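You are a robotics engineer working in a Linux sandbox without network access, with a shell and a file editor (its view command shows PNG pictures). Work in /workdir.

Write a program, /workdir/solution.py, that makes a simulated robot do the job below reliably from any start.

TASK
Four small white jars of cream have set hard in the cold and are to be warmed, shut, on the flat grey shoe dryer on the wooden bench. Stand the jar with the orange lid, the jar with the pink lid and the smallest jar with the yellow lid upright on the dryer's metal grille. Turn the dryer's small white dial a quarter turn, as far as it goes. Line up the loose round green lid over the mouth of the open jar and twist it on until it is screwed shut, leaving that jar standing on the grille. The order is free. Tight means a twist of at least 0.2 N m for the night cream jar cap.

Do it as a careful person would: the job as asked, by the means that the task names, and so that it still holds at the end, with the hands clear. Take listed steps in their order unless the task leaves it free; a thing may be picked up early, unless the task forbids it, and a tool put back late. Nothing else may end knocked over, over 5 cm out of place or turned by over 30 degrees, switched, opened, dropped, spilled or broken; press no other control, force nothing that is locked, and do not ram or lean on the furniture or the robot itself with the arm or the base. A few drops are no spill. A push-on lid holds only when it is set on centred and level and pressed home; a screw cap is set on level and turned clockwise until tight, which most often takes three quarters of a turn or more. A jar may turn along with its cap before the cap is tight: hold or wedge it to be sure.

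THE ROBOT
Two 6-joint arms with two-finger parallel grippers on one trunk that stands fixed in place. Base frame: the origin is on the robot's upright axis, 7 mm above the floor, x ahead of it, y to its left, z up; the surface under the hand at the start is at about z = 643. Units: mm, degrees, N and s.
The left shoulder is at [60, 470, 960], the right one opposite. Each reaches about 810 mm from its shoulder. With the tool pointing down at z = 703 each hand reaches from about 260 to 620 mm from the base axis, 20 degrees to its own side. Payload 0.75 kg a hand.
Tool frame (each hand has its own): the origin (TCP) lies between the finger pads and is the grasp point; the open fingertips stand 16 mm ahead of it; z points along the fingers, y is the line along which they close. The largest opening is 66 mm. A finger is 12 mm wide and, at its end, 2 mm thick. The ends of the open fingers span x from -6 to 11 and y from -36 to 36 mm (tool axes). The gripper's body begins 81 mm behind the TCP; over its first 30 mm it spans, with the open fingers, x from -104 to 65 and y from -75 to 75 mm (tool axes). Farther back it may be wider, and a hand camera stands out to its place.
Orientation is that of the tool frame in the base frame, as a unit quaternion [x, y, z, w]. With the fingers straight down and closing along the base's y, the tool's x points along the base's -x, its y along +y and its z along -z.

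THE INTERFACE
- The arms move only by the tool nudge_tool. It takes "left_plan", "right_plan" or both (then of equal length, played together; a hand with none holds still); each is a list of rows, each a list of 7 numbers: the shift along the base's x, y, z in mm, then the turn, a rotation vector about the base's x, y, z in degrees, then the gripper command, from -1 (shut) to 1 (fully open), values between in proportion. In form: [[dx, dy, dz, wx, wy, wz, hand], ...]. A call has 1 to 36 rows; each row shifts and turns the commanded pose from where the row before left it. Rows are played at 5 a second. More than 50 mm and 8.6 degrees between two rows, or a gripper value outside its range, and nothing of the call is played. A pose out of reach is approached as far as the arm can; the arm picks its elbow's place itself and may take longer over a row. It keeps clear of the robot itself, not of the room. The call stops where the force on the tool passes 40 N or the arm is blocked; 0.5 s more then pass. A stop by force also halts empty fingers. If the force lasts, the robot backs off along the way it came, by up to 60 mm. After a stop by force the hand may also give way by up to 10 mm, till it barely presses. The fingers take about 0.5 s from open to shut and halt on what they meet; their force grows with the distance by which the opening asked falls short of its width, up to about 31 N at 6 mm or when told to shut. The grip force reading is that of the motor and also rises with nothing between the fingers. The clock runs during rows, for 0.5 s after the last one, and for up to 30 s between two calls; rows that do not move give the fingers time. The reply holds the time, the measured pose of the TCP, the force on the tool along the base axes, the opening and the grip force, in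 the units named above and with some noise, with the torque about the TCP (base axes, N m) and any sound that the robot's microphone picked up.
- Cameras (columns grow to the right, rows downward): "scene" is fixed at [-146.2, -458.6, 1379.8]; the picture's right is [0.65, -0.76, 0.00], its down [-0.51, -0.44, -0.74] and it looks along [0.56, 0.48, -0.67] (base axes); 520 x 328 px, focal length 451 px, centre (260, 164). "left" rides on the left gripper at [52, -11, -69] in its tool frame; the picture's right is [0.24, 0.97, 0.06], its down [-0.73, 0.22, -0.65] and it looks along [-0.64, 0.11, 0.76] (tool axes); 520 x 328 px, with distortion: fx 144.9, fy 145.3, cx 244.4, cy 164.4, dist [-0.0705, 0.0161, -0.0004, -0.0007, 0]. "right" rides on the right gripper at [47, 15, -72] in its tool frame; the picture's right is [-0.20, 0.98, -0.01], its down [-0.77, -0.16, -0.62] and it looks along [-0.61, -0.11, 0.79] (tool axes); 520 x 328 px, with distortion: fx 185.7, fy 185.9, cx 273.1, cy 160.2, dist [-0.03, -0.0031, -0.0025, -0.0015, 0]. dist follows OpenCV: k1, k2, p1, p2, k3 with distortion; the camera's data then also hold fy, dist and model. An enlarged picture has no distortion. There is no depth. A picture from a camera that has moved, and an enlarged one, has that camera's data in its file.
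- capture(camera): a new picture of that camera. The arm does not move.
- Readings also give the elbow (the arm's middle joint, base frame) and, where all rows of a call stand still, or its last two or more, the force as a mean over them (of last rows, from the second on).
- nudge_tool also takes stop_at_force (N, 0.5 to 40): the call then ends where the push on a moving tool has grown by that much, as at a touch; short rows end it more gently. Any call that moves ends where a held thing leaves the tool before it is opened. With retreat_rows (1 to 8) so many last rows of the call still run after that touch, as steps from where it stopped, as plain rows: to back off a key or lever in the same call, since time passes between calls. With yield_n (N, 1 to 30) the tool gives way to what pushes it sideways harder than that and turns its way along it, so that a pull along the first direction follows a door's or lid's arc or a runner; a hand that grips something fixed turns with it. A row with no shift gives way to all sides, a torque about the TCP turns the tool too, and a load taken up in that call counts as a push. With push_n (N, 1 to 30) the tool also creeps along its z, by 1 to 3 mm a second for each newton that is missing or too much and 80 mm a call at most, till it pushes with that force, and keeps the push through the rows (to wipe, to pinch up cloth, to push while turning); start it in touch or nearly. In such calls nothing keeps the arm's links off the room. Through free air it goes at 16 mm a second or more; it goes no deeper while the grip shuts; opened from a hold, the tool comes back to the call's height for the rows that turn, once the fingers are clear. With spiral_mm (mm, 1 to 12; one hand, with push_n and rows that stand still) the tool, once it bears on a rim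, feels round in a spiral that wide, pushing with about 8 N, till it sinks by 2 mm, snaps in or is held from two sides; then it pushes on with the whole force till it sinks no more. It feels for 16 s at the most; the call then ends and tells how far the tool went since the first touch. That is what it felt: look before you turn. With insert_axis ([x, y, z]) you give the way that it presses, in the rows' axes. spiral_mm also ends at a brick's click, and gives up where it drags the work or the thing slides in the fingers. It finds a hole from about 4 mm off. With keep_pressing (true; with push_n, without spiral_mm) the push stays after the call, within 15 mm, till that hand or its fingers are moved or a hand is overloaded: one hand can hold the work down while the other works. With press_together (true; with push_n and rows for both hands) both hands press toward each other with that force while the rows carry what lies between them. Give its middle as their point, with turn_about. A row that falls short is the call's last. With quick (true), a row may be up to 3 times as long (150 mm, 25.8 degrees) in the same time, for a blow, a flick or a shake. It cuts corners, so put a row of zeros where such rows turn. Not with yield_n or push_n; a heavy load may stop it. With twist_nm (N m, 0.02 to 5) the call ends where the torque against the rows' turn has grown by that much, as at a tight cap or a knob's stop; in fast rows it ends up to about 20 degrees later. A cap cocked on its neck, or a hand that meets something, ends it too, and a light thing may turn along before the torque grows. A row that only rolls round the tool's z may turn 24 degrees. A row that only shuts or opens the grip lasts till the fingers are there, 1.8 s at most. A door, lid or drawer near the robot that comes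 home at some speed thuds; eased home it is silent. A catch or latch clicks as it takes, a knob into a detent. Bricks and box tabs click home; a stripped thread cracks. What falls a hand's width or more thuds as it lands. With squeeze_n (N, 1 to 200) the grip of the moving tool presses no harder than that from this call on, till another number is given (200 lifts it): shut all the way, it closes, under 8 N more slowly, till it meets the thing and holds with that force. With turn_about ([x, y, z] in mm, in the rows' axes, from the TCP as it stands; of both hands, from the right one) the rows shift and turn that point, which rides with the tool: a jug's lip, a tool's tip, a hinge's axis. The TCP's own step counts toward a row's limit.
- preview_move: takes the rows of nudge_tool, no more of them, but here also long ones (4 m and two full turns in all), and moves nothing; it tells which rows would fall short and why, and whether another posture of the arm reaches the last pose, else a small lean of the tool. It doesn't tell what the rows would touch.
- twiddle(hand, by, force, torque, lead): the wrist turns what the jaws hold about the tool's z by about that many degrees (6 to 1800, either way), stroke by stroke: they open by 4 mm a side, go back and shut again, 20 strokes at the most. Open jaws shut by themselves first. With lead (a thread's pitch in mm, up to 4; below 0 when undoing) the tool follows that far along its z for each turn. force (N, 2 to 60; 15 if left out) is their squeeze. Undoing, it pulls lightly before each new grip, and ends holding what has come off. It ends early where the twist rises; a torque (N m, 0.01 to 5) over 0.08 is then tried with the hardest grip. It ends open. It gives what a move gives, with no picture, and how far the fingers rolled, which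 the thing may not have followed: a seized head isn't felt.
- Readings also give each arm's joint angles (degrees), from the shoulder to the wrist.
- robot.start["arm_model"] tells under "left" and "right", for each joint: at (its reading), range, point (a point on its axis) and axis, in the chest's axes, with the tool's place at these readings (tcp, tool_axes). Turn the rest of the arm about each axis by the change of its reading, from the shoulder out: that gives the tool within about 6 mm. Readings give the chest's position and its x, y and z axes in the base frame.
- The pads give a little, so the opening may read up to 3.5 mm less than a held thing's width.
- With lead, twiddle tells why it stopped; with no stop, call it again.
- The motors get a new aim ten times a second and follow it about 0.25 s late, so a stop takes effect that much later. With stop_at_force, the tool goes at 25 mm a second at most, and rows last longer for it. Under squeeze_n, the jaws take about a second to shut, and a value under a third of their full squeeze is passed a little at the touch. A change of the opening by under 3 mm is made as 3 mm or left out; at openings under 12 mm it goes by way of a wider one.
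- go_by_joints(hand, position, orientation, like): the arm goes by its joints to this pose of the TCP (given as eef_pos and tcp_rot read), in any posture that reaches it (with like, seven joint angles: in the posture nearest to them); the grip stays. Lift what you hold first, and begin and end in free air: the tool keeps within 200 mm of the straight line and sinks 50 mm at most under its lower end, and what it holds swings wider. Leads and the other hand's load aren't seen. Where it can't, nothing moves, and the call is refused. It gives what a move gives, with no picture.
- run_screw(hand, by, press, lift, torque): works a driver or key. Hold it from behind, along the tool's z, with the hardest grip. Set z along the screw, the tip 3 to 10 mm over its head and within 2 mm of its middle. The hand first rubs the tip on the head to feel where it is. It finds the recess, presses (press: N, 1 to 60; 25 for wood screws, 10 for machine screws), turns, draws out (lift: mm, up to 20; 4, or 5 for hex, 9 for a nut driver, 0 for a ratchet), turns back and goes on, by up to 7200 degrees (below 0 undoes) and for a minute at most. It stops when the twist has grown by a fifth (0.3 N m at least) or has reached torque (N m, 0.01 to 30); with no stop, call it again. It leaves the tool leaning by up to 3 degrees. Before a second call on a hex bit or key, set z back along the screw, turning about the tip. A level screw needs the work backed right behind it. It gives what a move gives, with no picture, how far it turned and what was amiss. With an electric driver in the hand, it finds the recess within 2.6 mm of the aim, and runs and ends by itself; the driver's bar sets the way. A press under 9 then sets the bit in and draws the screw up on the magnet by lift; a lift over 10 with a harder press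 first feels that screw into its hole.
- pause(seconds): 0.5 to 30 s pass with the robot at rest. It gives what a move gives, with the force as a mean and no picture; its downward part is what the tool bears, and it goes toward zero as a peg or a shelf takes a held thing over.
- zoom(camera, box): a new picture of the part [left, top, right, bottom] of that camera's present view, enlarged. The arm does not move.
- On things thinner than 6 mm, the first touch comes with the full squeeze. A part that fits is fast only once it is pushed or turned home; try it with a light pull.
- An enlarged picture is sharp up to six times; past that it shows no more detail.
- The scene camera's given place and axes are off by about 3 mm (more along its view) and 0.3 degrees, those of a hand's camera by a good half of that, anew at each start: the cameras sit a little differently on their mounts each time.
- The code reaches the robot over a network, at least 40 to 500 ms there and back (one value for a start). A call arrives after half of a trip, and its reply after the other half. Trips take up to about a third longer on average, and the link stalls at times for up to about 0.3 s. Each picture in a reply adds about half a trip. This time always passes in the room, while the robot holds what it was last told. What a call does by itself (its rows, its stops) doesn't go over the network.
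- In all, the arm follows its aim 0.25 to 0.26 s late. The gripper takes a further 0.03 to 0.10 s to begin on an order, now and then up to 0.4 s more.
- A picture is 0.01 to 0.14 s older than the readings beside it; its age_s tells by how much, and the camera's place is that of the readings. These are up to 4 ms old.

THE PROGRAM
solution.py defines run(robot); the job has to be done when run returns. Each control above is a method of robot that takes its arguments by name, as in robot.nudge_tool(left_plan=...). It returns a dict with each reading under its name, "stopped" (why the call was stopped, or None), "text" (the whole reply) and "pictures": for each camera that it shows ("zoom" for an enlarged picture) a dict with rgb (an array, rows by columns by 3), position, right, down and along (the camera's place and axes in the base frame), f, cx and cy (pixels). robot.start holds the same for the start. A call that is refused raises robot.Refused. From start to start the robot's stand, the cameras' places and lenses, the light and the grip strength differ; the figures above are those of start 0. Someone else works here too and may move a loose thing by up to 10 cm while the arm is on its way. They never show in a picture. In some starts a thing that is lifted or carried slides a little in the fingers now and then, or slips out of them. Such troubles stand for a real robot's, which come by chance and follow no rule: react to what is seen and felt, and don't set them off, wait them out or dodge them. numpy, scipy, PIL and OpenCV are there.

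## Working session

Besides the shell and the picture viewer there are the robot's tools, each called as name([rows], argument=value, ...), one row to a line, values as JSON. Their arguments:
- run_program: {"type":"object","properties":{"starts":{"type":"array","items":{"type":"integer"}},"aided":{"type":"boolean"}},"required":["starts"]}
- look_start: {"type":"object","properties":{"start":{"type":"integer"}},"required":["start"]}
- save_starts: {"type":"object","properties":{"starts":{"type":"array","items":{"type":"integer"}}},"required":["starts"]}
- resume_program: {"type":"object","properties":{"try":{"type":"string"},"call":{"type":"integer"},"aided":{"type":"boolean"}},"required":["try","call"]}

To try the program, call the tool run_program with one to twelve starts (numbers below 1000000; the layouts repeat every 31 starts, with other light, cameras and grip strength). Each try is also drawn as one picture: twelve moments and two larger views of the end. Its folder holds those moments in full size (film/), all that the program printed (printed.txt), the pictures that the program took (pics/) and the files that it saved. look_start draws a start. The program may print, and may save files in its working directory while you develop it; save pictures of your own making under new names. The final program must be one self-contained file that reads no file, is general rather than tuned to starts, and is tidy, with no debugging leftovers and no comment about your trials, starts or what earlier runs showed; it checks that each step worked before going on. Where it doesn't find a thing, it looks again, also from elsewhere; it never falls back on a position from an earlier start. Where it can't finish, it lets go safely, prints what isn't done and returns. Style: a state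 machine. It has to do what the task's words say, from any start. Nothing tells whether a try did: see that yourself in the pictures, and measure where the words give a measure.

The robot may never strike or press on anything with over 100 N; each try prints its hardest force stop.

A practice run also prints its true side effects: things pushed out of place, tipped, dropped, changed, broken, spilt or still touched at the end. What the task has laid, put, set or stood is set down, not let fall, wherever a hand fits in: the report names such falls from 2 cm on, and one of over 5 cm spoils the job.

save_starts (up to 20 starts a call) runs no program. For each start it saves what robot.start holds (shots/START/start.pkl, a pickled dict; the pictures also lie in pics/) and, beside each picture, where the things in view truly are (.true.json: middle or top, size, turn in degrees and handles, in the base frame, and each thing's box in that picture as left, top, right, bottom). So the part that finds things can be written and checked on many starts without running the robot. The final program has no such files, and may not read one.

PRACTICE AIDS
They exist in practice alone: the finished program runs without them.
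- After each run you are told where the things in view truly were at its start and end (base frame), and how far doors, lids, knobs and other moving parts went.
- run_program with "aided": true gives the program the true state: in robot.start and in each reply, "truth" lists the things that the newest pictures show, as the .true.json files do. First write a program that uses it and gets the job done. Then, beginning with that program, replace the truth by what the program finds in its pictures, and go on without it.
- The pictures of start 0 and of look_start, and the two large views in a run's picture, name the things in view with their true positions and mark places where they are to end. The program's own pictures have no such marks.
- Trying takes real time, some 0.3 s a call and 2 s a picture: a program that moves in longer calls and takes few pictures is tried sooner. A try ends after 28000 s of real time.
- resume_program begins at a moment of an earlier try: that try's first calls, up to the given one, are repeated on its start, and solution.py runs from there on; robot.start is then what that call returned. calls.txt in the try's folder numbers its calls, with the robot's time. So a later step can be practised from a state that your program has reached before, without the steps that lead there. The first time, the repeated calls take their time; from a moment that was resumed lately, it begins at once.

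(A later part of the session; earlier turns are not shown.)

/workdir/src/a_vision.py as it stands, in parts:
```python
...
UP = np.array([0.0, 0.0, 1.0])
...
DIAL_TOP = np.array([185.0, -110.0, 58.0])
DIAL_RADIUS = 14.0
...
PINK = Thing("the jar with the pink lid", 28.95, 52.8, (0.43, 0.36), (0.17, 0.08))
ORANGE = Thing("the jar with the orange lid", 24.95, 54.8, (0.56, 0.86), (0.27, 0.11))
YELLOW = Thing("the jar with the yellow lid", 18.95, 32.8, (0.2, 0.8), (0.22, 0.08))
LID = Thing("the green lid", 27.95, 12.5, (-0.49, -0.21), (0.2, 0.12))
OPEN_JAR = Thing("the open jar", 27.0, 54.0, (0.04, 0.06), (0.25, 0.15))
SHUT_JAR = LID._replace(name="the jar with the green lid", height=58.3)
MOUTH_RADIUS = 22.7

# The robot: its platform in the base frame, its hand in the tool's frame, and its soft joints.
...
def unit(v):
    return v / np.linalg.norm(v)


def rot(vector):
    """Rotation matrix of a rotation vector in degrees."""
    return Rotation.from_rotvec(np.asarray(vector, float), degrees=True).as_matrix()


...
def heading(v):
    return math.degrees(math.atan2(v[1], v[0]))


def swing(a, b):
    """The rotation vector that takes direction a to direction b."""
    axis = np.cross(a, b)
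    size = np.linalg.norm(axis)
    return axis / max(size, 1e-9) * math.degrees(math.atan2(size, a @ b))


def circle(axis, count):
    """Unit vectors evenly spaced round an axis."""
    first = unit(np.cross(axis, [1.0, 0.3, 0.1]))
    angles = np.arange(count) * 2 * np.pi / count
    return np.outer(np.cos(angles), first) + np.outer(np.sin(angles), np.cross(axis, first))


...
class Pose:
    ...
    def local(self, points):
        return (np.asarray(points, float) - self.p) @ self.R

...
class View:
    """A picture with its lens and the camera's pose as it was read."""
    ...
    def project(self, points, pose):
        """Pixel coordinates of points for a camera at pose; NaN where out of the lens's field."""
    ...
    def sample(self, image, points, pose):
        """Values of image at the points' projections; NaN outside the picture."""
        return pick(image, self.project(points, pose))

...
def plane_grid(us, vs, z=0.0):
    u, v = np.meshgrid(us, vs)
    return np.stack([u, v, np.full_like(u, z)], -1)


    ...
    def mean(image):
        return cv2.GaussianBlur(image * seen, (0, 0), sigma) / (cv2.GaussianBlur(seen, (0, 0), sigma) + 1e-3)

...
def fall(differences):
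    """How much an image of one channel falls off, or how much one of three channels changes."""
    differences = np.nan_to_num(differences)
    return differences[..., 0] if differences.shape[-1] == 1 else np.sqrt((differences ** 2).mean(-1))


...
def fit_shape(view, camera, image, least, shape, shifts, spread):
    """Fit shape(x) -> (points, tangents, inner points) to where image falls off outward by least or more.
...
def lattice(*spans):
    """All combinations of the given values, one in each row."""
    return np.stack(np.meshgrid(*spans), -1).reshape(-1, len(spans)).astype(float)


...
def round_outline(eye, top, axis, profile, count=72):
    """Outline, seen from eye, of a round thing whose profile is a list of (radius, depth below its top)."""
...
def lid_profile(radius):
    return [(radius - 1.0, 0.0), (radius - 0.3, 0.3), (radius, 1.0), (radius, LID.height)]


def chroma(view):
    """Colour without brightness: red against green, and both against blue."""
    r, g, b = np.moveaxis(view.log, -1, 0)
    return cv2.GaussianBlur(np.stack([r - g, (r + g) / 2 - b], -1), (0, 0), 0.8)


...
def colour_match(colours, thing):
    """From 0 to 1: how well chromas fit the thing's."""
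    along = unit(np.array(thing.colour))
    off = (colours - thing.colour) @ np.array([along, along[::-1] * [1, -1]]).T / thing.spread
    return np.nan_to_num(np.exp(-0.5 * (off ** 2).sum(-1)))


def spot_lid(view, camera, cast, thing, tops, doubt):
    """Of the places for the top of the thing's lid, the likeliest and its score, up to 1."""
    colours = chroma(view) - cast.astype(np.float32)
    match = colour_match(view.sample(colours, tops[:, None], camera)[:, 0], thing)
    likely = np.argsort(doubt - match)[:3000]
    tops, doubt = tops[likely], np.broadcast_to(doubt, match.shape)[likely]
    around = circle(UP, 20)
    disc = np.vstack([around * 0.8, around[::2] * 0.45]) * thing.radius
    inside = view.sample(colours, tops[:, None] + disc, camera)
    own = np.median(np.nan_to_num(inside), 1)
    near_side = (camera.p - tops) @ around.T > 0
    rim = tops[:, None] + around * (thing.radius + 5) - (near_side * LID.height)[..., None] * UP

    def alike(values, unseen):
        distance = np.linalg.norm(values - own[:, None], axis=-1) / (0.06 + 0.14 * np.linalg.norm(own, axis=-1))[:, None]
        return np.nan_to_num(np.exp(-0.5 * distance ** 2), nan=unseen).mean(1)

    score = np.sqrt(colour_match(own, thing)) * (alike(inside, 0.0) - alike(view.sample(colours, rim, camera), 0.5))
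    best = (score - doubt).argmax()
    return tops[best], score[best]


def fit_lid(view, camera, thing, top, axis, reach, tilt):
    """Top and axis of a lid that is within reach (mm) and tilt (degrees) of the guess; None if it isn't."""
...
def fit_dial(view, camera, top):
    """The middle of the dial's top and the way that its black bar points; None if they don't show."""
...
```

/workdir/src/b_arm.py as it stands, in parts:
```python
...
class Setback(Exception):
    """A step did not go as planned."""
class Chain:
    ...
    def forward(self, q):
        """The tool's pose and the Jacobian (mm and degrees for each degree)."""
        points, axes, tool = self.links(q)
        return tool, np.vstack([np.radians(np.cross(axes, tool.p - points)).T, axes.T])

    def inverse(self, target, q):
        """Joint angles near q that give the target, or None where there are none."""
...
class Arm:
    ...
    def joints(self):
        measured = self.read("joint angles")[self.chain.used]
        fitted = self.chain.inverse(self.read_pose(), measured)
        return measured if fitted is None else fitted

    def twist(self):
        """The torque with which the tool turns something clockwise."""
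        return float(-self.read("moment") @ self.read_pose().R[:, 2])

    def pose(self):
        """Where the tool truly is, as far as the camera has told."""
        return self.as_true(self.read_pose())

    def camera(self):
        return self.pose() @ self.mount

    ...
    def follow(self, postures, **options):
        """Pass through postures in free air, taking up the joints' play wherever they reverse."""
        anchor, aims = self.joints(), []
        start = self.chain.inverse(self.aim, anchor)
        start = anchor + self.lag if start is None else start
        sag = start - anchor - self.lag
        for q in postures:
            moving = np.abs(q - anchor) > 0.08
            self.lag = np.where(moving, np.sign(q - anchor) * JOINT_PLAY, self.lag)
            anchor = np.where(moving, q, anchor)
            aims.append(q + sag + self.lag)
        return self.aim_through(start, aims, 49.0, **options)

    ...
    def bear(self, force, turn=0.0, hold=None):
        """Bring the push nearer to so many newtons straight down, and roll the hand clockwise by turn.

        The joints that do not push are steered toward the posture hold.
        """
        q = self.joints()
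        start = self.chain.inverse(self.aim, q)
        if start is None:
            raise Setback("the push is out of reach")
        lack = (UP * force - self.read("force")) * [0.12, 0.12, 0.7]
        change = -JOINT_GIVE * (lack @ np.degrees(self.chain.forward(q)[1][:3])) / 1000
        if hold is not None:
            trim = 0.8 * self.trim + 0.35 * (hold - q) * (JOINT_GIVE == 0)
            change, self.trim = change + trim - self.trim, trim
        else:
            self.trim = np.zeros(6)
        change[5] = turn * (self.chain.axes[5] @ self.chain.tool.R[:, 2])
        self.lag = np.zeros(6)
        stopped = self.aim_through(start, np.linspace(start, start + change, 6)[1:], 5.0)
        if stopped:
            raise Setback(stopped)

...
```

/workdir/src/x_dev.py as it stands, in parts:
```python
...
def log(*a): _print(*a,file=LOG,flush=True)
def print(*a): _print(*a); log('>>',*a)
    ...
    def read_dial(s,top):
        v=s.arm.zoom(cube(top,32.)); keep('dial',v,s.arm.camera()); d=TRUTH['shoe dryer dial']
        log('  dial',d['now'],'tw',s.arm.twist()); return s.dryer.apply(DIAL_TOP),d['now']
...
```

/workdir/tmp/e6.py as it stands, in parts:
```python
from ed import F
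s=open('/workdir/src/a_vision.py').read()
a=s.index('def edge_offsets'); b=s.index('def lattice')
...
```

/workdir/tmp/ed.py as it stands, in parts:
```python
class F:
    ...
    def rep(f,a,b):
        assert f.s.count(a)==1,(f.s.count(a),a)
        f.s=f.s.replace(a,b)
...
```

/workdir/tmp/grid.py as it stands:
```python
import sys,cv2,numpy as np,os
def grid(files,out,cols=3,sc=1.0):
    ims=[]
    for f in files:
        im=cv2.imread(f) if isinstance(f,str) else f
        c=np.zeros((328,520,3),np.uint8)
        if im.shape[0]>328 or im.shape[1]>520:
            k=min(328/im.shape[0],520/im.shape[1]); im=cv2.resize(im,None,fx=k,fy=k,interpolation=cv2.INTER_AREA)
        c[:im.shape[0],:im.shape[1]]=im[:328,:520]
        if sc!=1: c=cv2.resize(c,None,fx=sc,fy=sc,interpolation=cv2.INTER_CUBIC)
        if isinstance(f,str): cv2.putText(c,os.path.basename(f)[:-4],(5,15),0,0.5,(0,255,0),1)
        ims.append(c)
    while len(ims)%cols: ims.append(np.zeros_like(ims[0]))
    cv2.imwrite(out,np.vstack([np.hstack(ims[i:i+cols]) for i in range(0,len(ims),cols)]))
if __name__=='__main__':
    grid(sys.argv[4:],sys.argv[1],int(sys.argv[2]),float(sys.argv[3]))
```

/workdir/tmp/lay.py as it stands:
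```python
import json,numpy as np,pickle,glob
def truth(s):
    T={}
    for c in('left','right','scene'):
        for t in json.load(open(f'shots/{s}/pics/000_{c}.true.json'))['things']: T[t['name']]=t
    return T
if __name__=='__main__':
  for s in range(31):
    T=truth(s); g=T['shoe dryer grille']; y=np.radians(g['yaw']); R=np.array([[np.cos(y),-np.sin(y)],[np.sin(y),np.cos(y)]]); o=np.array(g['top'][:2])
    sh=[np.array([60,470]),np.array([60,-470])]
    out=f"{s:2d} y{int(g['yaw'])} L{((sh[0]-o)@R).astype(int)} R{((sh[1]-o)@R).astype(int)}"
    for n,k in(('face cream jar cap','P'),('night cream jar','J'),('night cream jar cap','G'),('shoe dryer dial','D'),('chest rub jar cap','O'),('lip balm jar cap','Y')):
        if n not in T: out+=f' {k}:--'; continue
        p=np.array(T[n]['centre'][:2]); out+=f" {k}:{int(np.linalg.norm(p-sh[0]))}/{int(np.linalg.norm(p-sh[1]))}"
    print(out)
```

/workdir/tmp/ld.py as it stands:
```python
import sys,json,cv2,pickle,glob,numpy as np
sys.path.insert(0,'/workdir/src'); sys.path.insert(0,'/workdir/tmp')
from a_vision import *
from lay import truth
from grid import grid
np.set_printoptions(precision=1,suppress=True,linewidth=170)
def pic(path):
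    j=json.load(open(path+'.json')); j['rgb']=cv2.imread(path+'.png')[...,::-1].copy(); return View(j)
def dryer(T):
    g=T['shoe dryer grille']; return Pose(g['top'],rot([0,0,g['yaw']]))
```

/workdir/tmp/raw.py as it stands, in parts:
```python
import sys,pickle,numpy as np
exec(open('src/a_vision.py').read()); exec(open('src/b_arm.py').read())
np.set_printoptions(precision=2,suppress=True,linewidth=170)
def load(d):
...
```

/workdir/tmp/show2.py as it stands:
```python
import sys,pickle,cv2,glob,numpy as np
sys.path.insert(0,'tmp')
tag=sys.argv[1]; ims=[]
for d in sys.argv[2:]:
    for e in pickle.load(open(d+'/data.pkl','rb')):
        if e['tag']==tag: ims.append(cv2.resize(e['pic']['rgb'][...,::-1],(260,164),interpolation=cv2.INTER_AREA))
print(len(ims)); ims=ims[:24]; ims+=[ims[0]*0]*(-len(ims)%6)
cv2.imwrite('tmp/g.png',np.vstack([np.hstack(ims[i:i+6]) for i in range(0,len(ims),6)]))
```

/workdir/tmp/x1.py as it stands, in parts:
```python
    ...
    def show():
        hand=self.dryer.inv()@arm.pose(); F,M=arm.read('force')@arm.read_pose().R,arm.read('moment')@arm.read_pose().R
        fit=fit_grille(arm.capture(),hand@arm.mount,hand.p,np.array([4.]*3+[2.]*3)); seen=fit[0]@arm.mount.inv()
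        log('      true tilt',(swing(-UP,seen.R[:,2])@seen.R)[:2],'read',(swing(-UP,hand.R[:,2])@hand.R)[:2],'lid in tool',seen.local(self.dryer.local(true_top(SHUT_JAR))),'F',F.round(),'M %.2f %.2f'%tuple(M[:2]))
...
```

View /workdir/tmp/g.png

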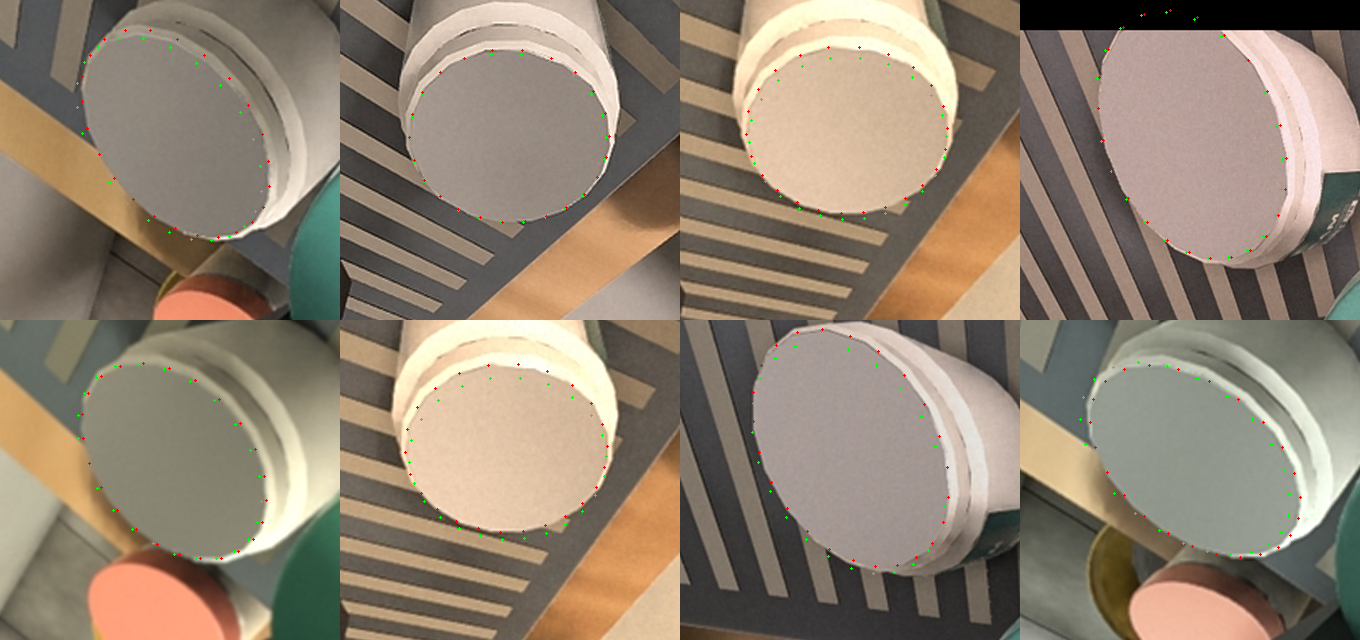

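```bash
cd /workdir && cat > tmp/t9.py <<'E'
from ld import *
import collections
TH={t.name:t for t in (PINK,ORANGE,YELLOW,LID,SHUT_JAR)}
NAMES={PINK:'face cream jar cap',ORANGE:'chest rub jar cap',YELLOW:'lip balm jar cap',LID:'night cream jar cap',SHUT_JAR:'night cream jar cap'}
R=collections.defaultdict(list)
pat=sys.argv[1:] or ['runs/02[01]*']
for f in sorted(x for p in pat for x in glob.glob(p+'/data.pkl')):
    cnt=collections.Counter()
    for e in pickle.load(open(f,'rb')):
        if e['tag']!='lid': continue
        v=View(e['pic']); T=e['truth']; th=TH[e['more'][0]]
        t=dryer(T).local(np.array(T[NAMES[th]]['centre'])+UP*6.25)
        if np.linalg.norm(e['more'][1]-t)>12: continue
        key=(th.name.split()[-2]+('J' if th is SHUT_JAR else ''),'grille' if t[2]>th.height-8 else 'bench')
        cnt[key]+=1
        if cnt[key]>3: continue
        r=fit_lid(v,v.pose,th,e['more'][1],UP,4.5,2.0)
        if r is None: print(f[5:16],key,'None'); continue
        ray=unit(v.pose.p-t); d=r[0]-t
        h=ray[:2]/ray[2]; flat=d[:2]-h*d[2]
        R[key].append([*d,d@ray,flat@unit(h),np.cross(unit(h),flat),np.linalg.norm(h),np.linalg.norm(swing(UP,r[1])),r[2]])
np.set_printoptions(precision=2)
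print('d xyz, along ray, flat toward cam, flat side, tan, tilt, found')
for k,a in sorted(R.items()): a=np.array(a); print(k,len(a),'\n  mean',a.mean(0),'\n  sd  ',a.std(0),'min found',a[:,-1].min())
E
python3 tmp/t9.py 2>&1 | grep -v Deprec | cut -c1-200
```

```text
  R[key].append([*d,d@ray,flat@unit(h),np.cross(unit(h),flat),np.linalg.norm(h),np.linalg.norm(swing(UP,r[1])),r[2]])
d xyz, along ray, flat toward cam, flat side, tan, tilt, found
('green', 'grille') 18 
  mean [-0.33 -0.69 -1.19 -0.9   0.99 -0.31  0.42  0.43  0.95] 
  sd   [0.51 0.93 0.65 0.58 1.02 0.77 0.07 0.17 0.06] min found 0.7916666666666666
('greenJ', 'grille') 24 
  mean [-0.13 -0.73 -1.16 -1.28 -0.15 -0.03  0.38  0.65  0.88] 
  sd   [0.72 0.49 0.66 0.7  0.73 0.68 0.08 0.26 0.05] min found 0.7916666666666666
('orange', 'bench') 17 
  mean [ 1.85  1.44 -1.95 -2.34 -0.69  0.44  0.48  0.67  0.94] 
  sd   [2.52 2.7  1.69 2.45 3.07 2.58 0.26 0.33 0.05] min found 0.8611111111111112
('orange', 'grille') 8 
  mean [ 0.42 -0.44 -0.62 -0.4   0.57  0.51  0.56  0.46  0.93] 
  sd   [0.54 0.5  0.84 0.76 0.76 0.61 0.24 0.17 0.05] min found 0.8333333333333334
('pink', 'bench') 16 
  mean [-0.16 -1.73 -0.76 -0.49  0.38 -0.6   0.63  0.74  0.92] 
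  sd   [1.28 2.74 0.92 1.26 1.45 3.16 0.45 0.47 0.04] min found 0.8611111111111112
('pink', 'grille') 8 
  mean [ 1.15 -0.32 -0.78 -0.69  0.19  1.04  0.72  0.44  0.87] 
  sd   [1.58 0.38 0.68 0.75 1.22 1.32 0.53 0.2  0.09] min found 0.75
('yellow', 'bench') 8 
  mean [ 2.39  2.32 -0.73 -1.98 -1.96  1.62  0.65  0.76  0.94] 
  sd   [4.79 2.54 1.32 1.09 3.24 5.04 0.23 0.6  0.03] min found 0.8888888888888888
('yellow', 'grille') 7 
  mean [-0.29 -0.13 -0.45 -0.41  0.25 -0.16  1.05  0.43  0.92] 
  sd   [0.56 0.55 0.73 0.54 1.18 0.34 0.42 0.13 0.04] min found 0.8333333333333334
```

```bash
cd /workdir && cat > tmp/t8.py <<'E'
from ld import *
out=[]
for f in sorted(glob.glob('runs/02[01]*/data.pkl')+glob.glob('runs/019*2/data.pkl')):
    n=0
    for e in pickle.load(open(f,'rb')):
        v=View(e['pic']); T=e['truth']
        if e['tag']=='spot':
            t=dryer(T).local(np.array(T['night cream jar']['centre'])+UP*27)
            if np.linalg.norm(v.pose.p-t)>400 or n>2: continue
            n+=1
            span = np.arange(-5.0, 5.1)
            x,found=fit_shape(v,v.pose,v.log,0.05,lambda x: round_outline(v.pose.p,t+x[:3],UP,[(23+x[3],0.)]),lattice(span,span,[0.]),[5,5,.01,2])
            ray=v.pose.p-t; h=ray[:2]/ray[2]
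            print(f[5:16],t,x,'tan %.2f'%np.linalg.norm(h),'dz %.1f'%(-x[:2]@h/(h@h)),'side %.1f'%(unit(h)[0]*x[1]-unit(h)[1]*x[0]),found.mean().round(2))
print(T['night cream jar'])
E
python3 tmp/t8.py
```

```text
019_start2/ [-79.7 -94.6  54. ] [ 3.  -1.8 -0.   0.7] tan 0.89 dz -4.0 side -0.3 0.88
020_start0/ [-79.6 -95.4  54. ] [ 0.  -0.5 -0.  -0. ] tan 0.72 dz -0.6 side -0.3 0.79
020_start0/ [-79.6 -95.4  54. ] [-0.1 -0.5 -0.  -0.1] tan 0.82 dz -0.4 side -0.4 0.78
020_start0/ [ -20.2 -104.6   54. ] [ 0.1 -0.5  0.   0.6] tan 0.82 dz -0.5 side -0.2 0.56
020_start10 [-80.3 -94.3  54. ] [ 1.  -1.8 -0.  -0.1] tan 0.80 dz -2.6 side 0.2 0.81
020_start10 [-80.3 -94.3  54. ] [ 0.8 -1.6 -0.  -0.1] tan 0.93 dz -1.9 side 0.1 0.76
020_start10 [-83.3 -93.1  54. ] [ 1.7 -1.3 -0.  -0. ] tan 1.00 dz -1.9 side 1.0 0.75
020_start5/ [-79.4 -95.5  54. ] [-0.2 -0.7 -0.  -0.1] tan 0.61 dz -1.3 side -0.1 0.58
020_start6/ [-80.3 -94.7  54. ] [ 1.1 -0.6 -0.  -0.2] tan 0.90 dz -1.4 side -0.2 0.81
021_start10 [-80.3 -94.3  54. ] [ 1.3 -2.3 -0.  -0.2] tan 0.81 dz -3.3 side 0.2 0.78
021_start10 [-80.3 -94.3  54. ] [ 0.1 -0.6 -0.   0.1] tan 0.95 dz -0.6 side -0.1 0.75
021_start10 [  -1.7 -105.    54. ] [ 0.9 -1.2 -0.  -0.1] tan 0.96 dz -1.4 side 0.4 0.79
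021_start13 [-81.4 -94.4  54. ] [ 2. -1. -0. -0.] tan 0.72 dz -1.6 side 1.9 0.82
021_start18 [-80.  -95.3  54. ] [ 1.1 -2.  -0.  -0.1] tan 0.89 dz -1.7 side -1.7 0.82
021_start20 [-79.7 -94.6  54. ] [ 1.8 -2.  -0.   1. ] tan 0.88 dz -2.9 side -0.5 0.81
021_start36 [-79.4 -95.5  54. ] [ 0.1 -0.6 -0.  -0. ] tan 0.70 dz -0.9 side 0.1 0.82
{'name': 'night cream jar', 'centre': [382.0, 603.0, 735.0], 'size': [54.0, 51.0, 54.0], 'yaw': 65.0, 'tilt': 0, 'foot_top_z': [708.0, 762.0]}
```

```bash
cd /workdir && python3 tmp/show2.py dial runs/021_start10 runs/021_start13 runs/021_start18 && grep -n -A14 "TURN_DIAL" runs/021_start10/log.txt | cut -c1-160 | head -40
```

```text
6
204:== TURN_DIAL call 458 t 524.8 cpu 11
205-  plan right [ 182. -109.   63.] lean 0 q [ 10.  41.  84.   5.  54. -62.] gap 7.0
206-  dial 0.0 tw -0.007132297242260591
207-  shut 27.8 grip 11.7
208-   STOP call 472 stopped in row 35 (right hand): the held thing left the tool; the commanded pose is now the measured one
209-  dial 90.0 tw -0.018070470251795215
210->> the dial stands at 90 degrees
211-== INSPECT call 477 t 559.4 cpu 11
212-== FINISH call 477 t 559.4 cpu 11
213-end call 482 t 565.6 cpu 11 jar [-82. -83.] cap [-82. -83.  51.] t0 rel 157
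```

View /workdir/tmp/g.png

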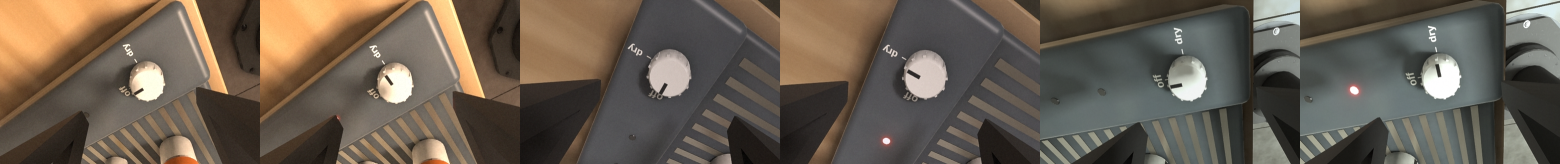

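```bash
cd /workdir && cat > tmp/t10.py <<'E'
from ld import *
ims=[]
for f in ['runs/021_start10/data.pkl','runs/021_start18/data.pkl']:
    for e in pickle.load(open(f,'rb')):
        v=View(e['pic']); T=e['truth']
        if e['tag']=='dial':
            t=DIAL_TOP
            r=fit_dial(v,v.pose,t); print(r, v.pose.p-t)
            c=v.project(t,v.pose); k=v.f[0]/v.pose.local(t)[2]
            s=300/(70*k); M=np.array([[s,0,170-s*c[0]],[0,s,150-s*c[1]]])
            im=cv2.warpAffine(np.ascontiguousarray(v.rgb[...,::-1]),M+[[0,0,s/2-.5],[0,0,s/2-.5]],(340,320),flags=cv2.INTER_CUBIC)
            for top,col in((t,(0,255,0)),(r[0],(0,0,255))):
                for p in v.project(round_outline(v.pose.p,top,UP,[(12.5,0),(14.7,17)],24)[0],v.pose)*s+M[:,2]:
                    if np.isfinite(p).all(): cv2.circle(im,tuple(int(x) for x in p),1,col,-1)
            ims.append(im)
cv2.imwrite('tmp/g.png',np.hstack(ims))
E
python3 tmp/t10.py; sed -n 170,206p runs/021_start10/log.txt | cut -c1-140
```

```text
(array([ 179.3, -113.4,   57.7]), array([0.9, 0.5, 0. ]), np.float64(0.3888888888888889), 0.07600548928533728, array([-2.3,  5.7,  0. ])) [ 42.4 -32.4 117.1]
(array([ 182.8, -107. ,   57.7]), array([ 0.9, -0.3,  0. ]), np.float64(0.4027777777777778), 0.054998416552306556, array([1.3, 1.8, 0. ])) [ 43.5 -29.7 119.1]
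(array([ 184.3, -110.1,   57.2]), array([-0.,  1.,  0.]), np.float64(0.6111111111111112), 0.0478201203420247, array([0.7, 7.1, 0. ])) [ 41.8 -14.6 118.9]
(array([ 183.7, -109.4,   57.1]), array([1., 0., 0.]), np.float64(0.5972222222222222), 0.038952813258735355, array([ 7.7, -0.2,  0. ])) [ 45.3  -9.3 120.2]
  plan right [ 306. -132.    2.] lean 0 q [-4. 45. 91.  6. 45. -4.] gap 25.0
  measure orange [ 311.9 -129.7   -0.8] err [ 2.4  5.2 -5.1]
  measure orange [ 312.1 -130.4   -1. ] err [ 2.6  4.4 -5.2]
  shut 48.5 grip 30.5
  load [ 4.  -0.1 -3.2] [ -0.6  -0.  -57. ] w 48.5 err [ 2.2  3.3 -4.7]
== STAND_JAR call 346 t 398.2 cpu 8
  plan right [ 58. -83.  62.] lean 1 q [23. 52. 63.  5. 63. -2.] gap 45.0
  correct [ 1.  -2.5  3.1] [-0.4  0.9 -0.1]
  load [ 3.9 -0.  -2.9] [ -0.6  -0.  -57. ] w 48.5 err [-0.3  0.6 -0.6]
  measure orange [ 59.6 -81.1  53. ] err [ 0.4  1.  -1.3]
== TAKE_JAR call 364 t 420.5 cpu 8
  plan right [308. -11. -19.] lean 24 q [ -6.  57.  77.  29.  27. -45.] gap 13.0
  measure yellow [326.6  -8.5 -15.4] err [14.9  5.4  2.3]
  plan right [327.  -4. -17.] lean 20 q [-5. 58. 71.  8. 31. -4.] gap 15.0
  measure yellow [322.   -9.9 -17.2] err [10.3  4.   0.6]
  measure yellow [321.6 -10.5 -17.1] err [9.9 3.3 0.6]
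  shut 36.5 grip 30.7
  load [ 6.1  0.2 -4.8] [-20.1   3.2 -53.2] w 36.5 err [8.1 2.3 1.1]
== STAND_JAR call 397 t 455.5 cpu 9
  plan right [78. 21. 40.] lean 21 q [17. 61. 54. 10. 44. -5.] gap 18.0
  correct [-2.   5.7 -3.1] [0.2 0.4 0.1]
  load [ 6.1  0.2 -4.6] [-20.1   3.2 -53.2] w 36.5 err [-0.3 -0.9  0.1]
  measure yellow [79.1 14.6 31.6] err [-0.4  1.3 -0.7]
== TAKE_JAR call 420 t 481.8 cpu 9
  plan right [-198. -117.    2.] lean 32 q [46. 64. 58.  4. 22. -1.] gap 3.0
  measure pink [-195.8 -117.7    1.4] err [ 1.4 -0.5 -0.9]
  measure pink [-196.3 -117.3    2.7] err [ 0.9 -0.2  0.5]
  shut 56.4 grip 31.1
  load [ 3.2 -0.4 -4.5] [-30.3  -0.1 -48.3] w 56.4 err [ 0.  -0.6  1.2]
== STAND_JAR call 440 t 504.0 cpu 10
  plan right [-23.  -3.  61.] lean 32 q [ 25.  56.  63.  19.  28. -24.] gap 19.0
  correct [-1.8  1.4 -1.8] [ 0.5 -0.3  0.6]
  load [ 3.  -0.6 -4.2] [-30.3  -0.1 -48.3] w 56.4 err [ 1.4 -0.6 -1. ]
  measure pink [-20.8  -5.3  51.6] err [ 0.4 -0.1 -0.7]
== TURN_DIAL call 458 t 524.8 cpu 11
  plan right [ 182. -109.   63.] lean 0 q [ 10.  41.  84.   5.  54. -62.] gap 7.0
  dial 0.0 tw -0.007132297242260591
```

View /workdir/tmp/g.png

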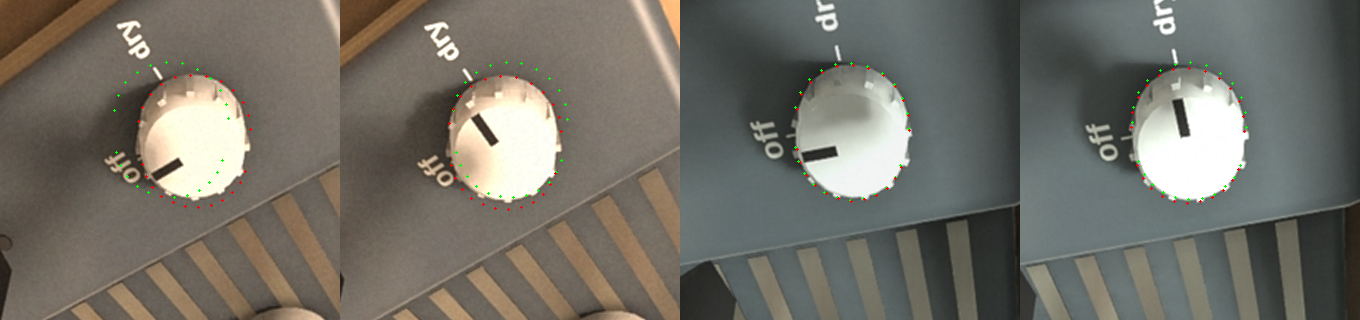

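```bash
cd /workdir && cat tmp/ed.py && cp src/c_job.py tmp/c_job_v3.py && cat > tmp/e1.py <<'E'
from ed import F
with F('a_vision.py') as f:
    f.rep("MOUTH_RADIUS = 22.7\n","MOUTH = 23.15, 1.4  # radius of the even disc in the open jar's top, and its depth\n")
    f.rep("[(radius - 1.0, 0.0), (radius - 0.3, 0.3), (radius, 1.0), (radius, LID.height)]","[(radius - 1.2, 0.0), (radius - 0.5, 0.3), (radius - 0.2, 1.0), (radius - 0.2, LID.height)]")
    i=f.s.index("def spot_lid(")
    f.s=f.s[:i]+'''def lid_scores(view, camera, colours, thing, tops):
    """How much each place looks like an even disc of the thing's size and colour."""
    around = circle(UP, 20)
    disc = np.vstack([around * 0.8, around[::2] * 0.45]) * thing.radius
    inside = view.sample(colours, tops[:, None] + disc, camera)
    own = np.median(np.nan_to_num(inside), 1)
    near_side = (camera.p - tops) @ around.T > 0
    rim = tops[:, None] + around * (thing.radius + 5) - (near_side * LID.height)[..., None] * UP

    def alike(values, unseen):
        distance = np.linalg.norm(values - own[:, None], axis=-1) / (0.06 + 0.14 * np.linalg.norm(own, axis=-1))[:, None]
        return np.nan_to_num(np.exp(-0.5 * distance ** 2), nan=unseen).mean(1)

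    return np.sqrt(colour_match(own, thing)) * (alike(inside, 0.0) - alike(view.sample(colours, rim, camera), 0.5))


def mouth_scores(view, camera, colours, thing, tops):
    """How much each place looks like the open jar's even grey top in its white rim."""
    image, around, radius = cv2.GaussianBlur(view.log, (0, 0), 0.7), circle(UP, 20), MOUTH[0]

    def ring(size, depth=MOUTH[1]):
        return view.sample(image, tops[:, None] + around * size - UP * depth, camera)

    inside = np.hstack([ring(radius - 3.4), ring(radius / 2)[:, ::2]])
    own = np.median(inside, 1, keepdims=True)
    even = (np.exp(-0.5 * (fall(inside - own) / 0.1) ** 2) * np.isfinite(own[..., 0])).mean(1)
    other = np.tanh(np.maximum(fall(ring(radius + 2.1) - own), fall(ring(radius + 5.6) - own)) / 0.15)
    white = np.tanh(np.nan_to_num(ring(25.0, 10.0) - own).mean((1, 2)) / 0.1)
    grey = colour_match(view.sample(colours, tops[:, None] + 8.0 * around, camera).mean(1), thing)
    return even * other.mean(1) ** 2 * (0.7 + 0.3 * white) * grey


def spot(view, camera, cast, thing, tops):
    """For each of the places, how much it looks like the top of the upright thing, up to 1."""
    colours = chroma(view) - cast.astype(np.float32)
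    likely = np.argsort(-colour_match(view.sample(colours, tops, camera), thing))[:20000 if thing is OPEN_JAR else 5000]
    scores = np.zeros(len(tops))
    scores[likely] = (mouth_scores if thing is OPEN_JAR else lid_scores)(view, camera, colours, thing, tops[likely])
    return scores


def fit_lid(view, camera, thing, top, axis, reach, tilt):
    """Top and axis of a lid that is within reach (mm) and tilt (degrees) of the guess; None if it isn't."""
    colours = chroma(view)
    own = np.median(np.nan_to_num(view.sample(colours, top + 0.4 * thing.radius * circle(axis, 16), camera)), 0)
    image = -np.tanh(np.linalg.norm(colours - own, axis=-1) / np.clip(0.6 * np.linalg.norm(own), 0.3, 0.5))
    sideways = circle(axis, 4)[:2]
    sight = unit(top - camera.p)
    span = np.arange(-reach, reach + 0.1, 1.5)
    shifts = lattice(span, span, np.arange(-9.0, 9.1, 3.0)) @ np.vstack([circle(sight, 4)[:2], sight])

    def shape(x):
        return round_outline(camera.p, top + x[:3], rot(x[3:] @ sideways) @ axis, lid_profile(thing.radius))

    x, found = fit_shape(view, camera, image, 0.15, shape, shifts, [10.0] * 3 + [tilt] * 2)
    return (top + x[:3], rot(x[3:] @ sideways) @ axis) if found.mean() > 0.5 else None


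def fit_mouth(view, camera, top):
    """Top and axis of the open jar, which is within a few mm of the guess; None if it isn't."""
    span = np.arange(-5.0, 5.1)
    x, found = fit_shape(view, camera, view.log, 0.05, lambda x: round_outline(camera.p, top + x, UP, [MOUTH]),
                         lattice(span, span, [-2.0, 0.0, 2.0]), [5.0, 5.0, 0.7])
    return (top + x, UP) if found.mean() > 0.4 else None


def fit_dial(view, camera, top):
    """The middle of the dial's top and the way that its black bar points; None if they don't show."""
    light, span = view.log.mean(2), np.arange(-18.0, 18.1, 1.2)
    profile = [(DIAL_RADIUS - 1.6, 0.0), (DIAL_RADIUS + 0.5, 17.0)]
    x, found = fit_shape(view, camera, light, 0.15, lambda x: round_outline(camera.p, top + x, UP, profile),
                         lattice(span, span, np.arange(-10.0, 11.0, 5.0)), [10.0, 10.0, 4.0])
    grid = plane_grid(*[np.arange(-11.0, 11.1, 0.2)] * 2)
    values = np.where(np.linalg.norm(grid, axis=-1) < 11.0, view.sample(light, top + x + grid, camera), np.nan)
    if found.mean() < 0.3 or not np.nanmedian(values) - np.nanmin(values) > 0.7:
        return None
    blobs = cv2.connectedComponents(np.uint8(values < 0.6 * np.nanmin(values) + 0.4 * np.nanmedian(values)))[1]
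    bar = grid[blobs == blobs.flat[np.nanargmin(values)]]
    _, spread, ways = np.linalg.svd(bar - bar.mean(0), full_matrices=False)
    if not 150 < len(bar) < 1000 or spread[0] < 2.0 * spread[1]:
        return None
    return top + x, ways[0] * np.sign(ways[0] @ bar.mean(0))
'''
with F('b_arm.py') as f:
    f.rep('''        start = self.chain.inverse(self.aim, anchor)
        start = anchor + self.lag if start is None else start
''','''        start = self.aimed_joints()
''')
    f.rep('''        q = self.joints()
        start = self.chain.inverse(self.aim, q)
        if start is None:
            raise Setback("the push is out of reach")
''','''        q, start = self.joints(), self.aimed_joints()
''')
    f.rep('''    def twist(self):''','''    def aimed_joints(self):
        """The joint angles that the motors strive for."""
        q = self.joints()
        aimed = self.chain.inverse(self.aim, q)
        if aimed is None or np.abs(aimed - q).max() > 9.0:
            aimed = q + self.lag
            self.aim = self.chain.forward(aimed)[0]
        return aimed

    def twist(self):''')
E
cd tmp && python3 e1.py && cd .. && cat > tmp/t7.py <<'E'
from ld import *
import time
rng=np.random.default_rng(0)
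for f in sorted(glob.glob('runs/02[01]*/data.pkl')+glob.glob('runs/019*2/data.pkl')):
    out=f[5:16]
    for e in pickle.load(open(f,'rb')):
        v=View(e['pic']); T=e['truth']
        if e['tag']=='spot' and len(out)<130:
            t=dryer(T).local(np.array(T['night cream jar']['centre'])+UP*27)
            far=np.linalg.norm(v.pose.p-t)>400
            tops=lattice(np.arange(-300,420,3.),np.arange(-240,200,3.),[54.]) if far else t+rng.uniform(-1,1,3)*[1,1,0]+lattice(*[np.arange(-30,31,2.)]*2,[0])
            t0=time.time(); s=spot(v,v.pose,e['more'][0],OPEN_JAR,tops); dt=time.time()-t0; b=tops[s.argmax()]; o=s[np.linalg.norm(tops-t,axis=1)>15].max()
            r=None if far else fit_mouth(v,v.pose,b)
            out+=' | %.2f/%.2f d%.0f'%(s.max(),o,np.linalg.norm(b-t))+(' %.1fs'%dt if far else ' None' if r is None else ' %s'%(r[0]-t))
        if e['tag']=='dial':
            r=fit_dial(v,v.pose,DIAL_TOP+rng.uniform(-8,8,3)*[1,1,0])
            out+='  dial '+str(r and (r[0]-DIAL_TOP,round(90-heading(r[1]),1)))+str(T['shoe dryer dial']['now'])
    print(out.replace('array',''))
E
python3 tmp/t7.py
```

```text
class F:
    def __init__(f,p): f.p='/workdir/src/'+p; f.s=open(f.p).read()
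    def __enter__(f): return f
    def __exit__(f,e,*a):
        if e is None: open(f.p,'w').write(f.s)
    def rep(f,a,b):
        assert f.s.count(a)==1,(f.s.count(a),a)
        f.s=f.s.replace(a,b)
    def between(f,a,b,new):
        assert f.s.count(a)==1,(f.s.count(a),a)
        i=f.s.index(a); j=f.s.index(b,i+1) if b else len(f.s); f.s=f.s[:i]+new+f.s[j:]
019_start2/ | 0.79/0.42 d2 0.3s | 0.70/0.29 d3 [ 1.6 -0.5  0.2]  dial (([-1.3, -0.5, -2.6]), -0.8)0.0  dial (([-1.7, -0. , -2.5]), 90.1)90.0
020_start0/ | 0.69/0.58 d2 0.3s | 0.61/0.21 d1 [-0.4  0.1  0.3] | 0.56/0.21 d1 [-0.6  0.2  0.3] | 0.52/0.24 d2 [-0.3 -0.5  0.1] | 0.56/0.23 d3 [ 0.2 -0.5  0.1]  dial (([-1.6, -0.4, -4. ]), -0.6)0.0  dial (([-1.8,  0. , -4. ]), 89.1)88.9
020_start10 | 0.79/0.43 d2 0.3s | 0.69/0.32 d2 [ 0.6 -1.   0.2] | 0.63/0.34 d3 [ 0.4 -0.7  0.3] | 0.67/0.30 d3 [ 1.3 -0.4  0.5] | 0.71/0.28 d4 [ 1.4 -1.4  0.6]  dial (([-1.1, -0.1, -2.2]), 0.5)0.0  dial (([-0.8, -1.5, -1.4]), 90.0)90.0
020_start5/ | 0.77/0.46 d3 0.2s | 0.41/0.27 d2 [-0.   0.1 -0. ]  dial (([-0.7,  0.6, -3.6]), -0.0)0.0  dial (([-1.3, -0.4, -3.5]), 89.8)90.0
020_start6/ | 0.78/0.53 d2 0.3s | 0.84/0.27 d1 [-0.1 -0.1 -0.1]  dial (([-1.1, -0.1, -2.7]), 0.2)0.0  dial (([-1.1, -0.5, -4. ]), 89.4)89.2
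021_start10 | 0.78/0.43 d2 0.3s | 0.70/0.35 d3 [ 0.8 -1.3 -0. ] | 0.69/0.29 d2 [-0.  -0.1  0.9] | 0.76/0.35 d2 [ 0.6 -0.2  0.4] | 0.42/0.28 d2 [-0.1  0.2 -0.3]  dial (([-7.1, -1.8, -7.7]), -0.7)0.0  dial (([-3.3,  4.3, -6.7]), 88.4)90.0
021_start13 | 0.88/0.41 d2 0.3s | 0.66/0.41 d3 [ 2.  -0.2  0.3]  dial (([-0.9,  0.7, -3.8]), 0.1)0.0  dial (([-0.6,  0. , -3.6]), 90.1)90.0
021_start18 | 0.66/0.53 d2 0.3s | 0.56/0.17 d3 [-0.  -1.7  0.1]  dial (([-1. , -0.1, -3.1]), -0.2)0.0  dial (([-1.6,  0.5, -2.9]), 89.7)90.0
021_start20 | 0.79/0.48 d2 0.3s | 0.56/0.19 d2 [0.1 0.1 0.1]  dial (([-1.4,  0.4, -2.1]), 0.1)0.0  dial (([-1.7, -0.1, -1.6]), 89.6)90.0
021_start36 | 0.79/0.48 d3 0.3s | 0.77/0.34 d2 [0.2 0.2 0.2]  dial (([-1.2,  0.6, -3.5]), 0.2)0.0  dial (([-1. ,  0.8, -3.4]), 90.0)90.0
```

```bash
cd /workdir && sed -i 's/profile = \[(DIAL_RADIUS - 1.6, 0.0), (DIAL_RADIUS + 0.5, 17.0)\]/profile = [(DIAL_RADIUS - 1.6, 0.0), (DIAL_RADIUS, 14.0)]/' src/a_vision.py && python3 tmp/t7.py | sed 's/|.*\]  dial (/dial/' | cut -c1-100;  python3 tmp/t7.py | grep -o "  dial.*" | cut -c1-50
```

```text
019_start2/ dial([ 0.3, -1.3,  1. ]), -0.1)0.0  dial (([ 0.2, -0.9,  1.6]), 90.0)90.0
020_start0/ dial([ 0.4, -1. ,  0.3]), 0.1)0.0  dial (([ 0.1, -0.7,  0.2]), 89.0)88.9
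020_start10 dial([ 1.1, -1.4,  2.3]), 0.0)0.0  dial (([ 1.1, -2.9,  2.7]), 90.7)90.0
020_start5/ dial([ 0.1, -1.1,  0.3]), 0.0)0.0  dial (([-0.4, -1.8,  0.2]), 89.9)90.0
020_start6/ dial([ 0.9, -0.9,  1.2]), 0.4)0.0  dial (([ 1.1, -1.1,  0.2]), 89.2)89.2
021_start10 dial([-5. , -3.2, -3.9]), 0.0)0.0  dial (([-1.4,  2.8, -3.3]), 89.6)90.0
021_start13 dial([-0.2, -1.5,  0.5]), 0.2)0.0  dial (([ 0.2, -2. ,  0.6]), 90.7)90.0
021_start18 dial([ 0.9, -0.8,  0.8]), 0.2)0.0  dial (([ 0.5, -0. ,  1.1]), 89.4)90.0
021_start20 dial([ 0.1, -1.3,  2.1]), 0.0)0.0  dial (([-0.2, -1.5,  1.9]), 90.0)90.0
021_start36 dial([-0.3, -1.5,  0.8]), 0.0)0.0  dial (([-0.1, -1.5,  1.1]), 90.1)90.0
  dial (([ 0.3, -1.3,  1. ]), -0.1)0.0  dial (([ 0
  dial (([ 0.4, -1. ,  0.3]), 0.1)0.0  dial (([ 0.
  dial (([ 1.1, -1.4,  2.3]), 0.0)0.0  dial (([ 1.
  dial (([ 0.1, -1.1,  0.3]), 0.0)0.0  dial (([-0.
  dial (([ 0.9, -0.9,  1.2]), 0.4)0.0  dial (([ 1.
  dial (([-5. , -3.2, -3.9]), 0.0)0.0  dial (([-1.
  dial (([-0.2, -1.5,  0.5]), 0.2)0.0  dial (([ 0.
  dial (([ 0.9, -0.8,  0.8]), 0.2)0.0  dial (([ 0.
  dial (([ 0.1, -1.3,  2.1]), 0.0)0.0  dial (([-0.
  dial (([-0.3, -1.5,  0.8]), 0.0)0.0  dial (([-0.
```

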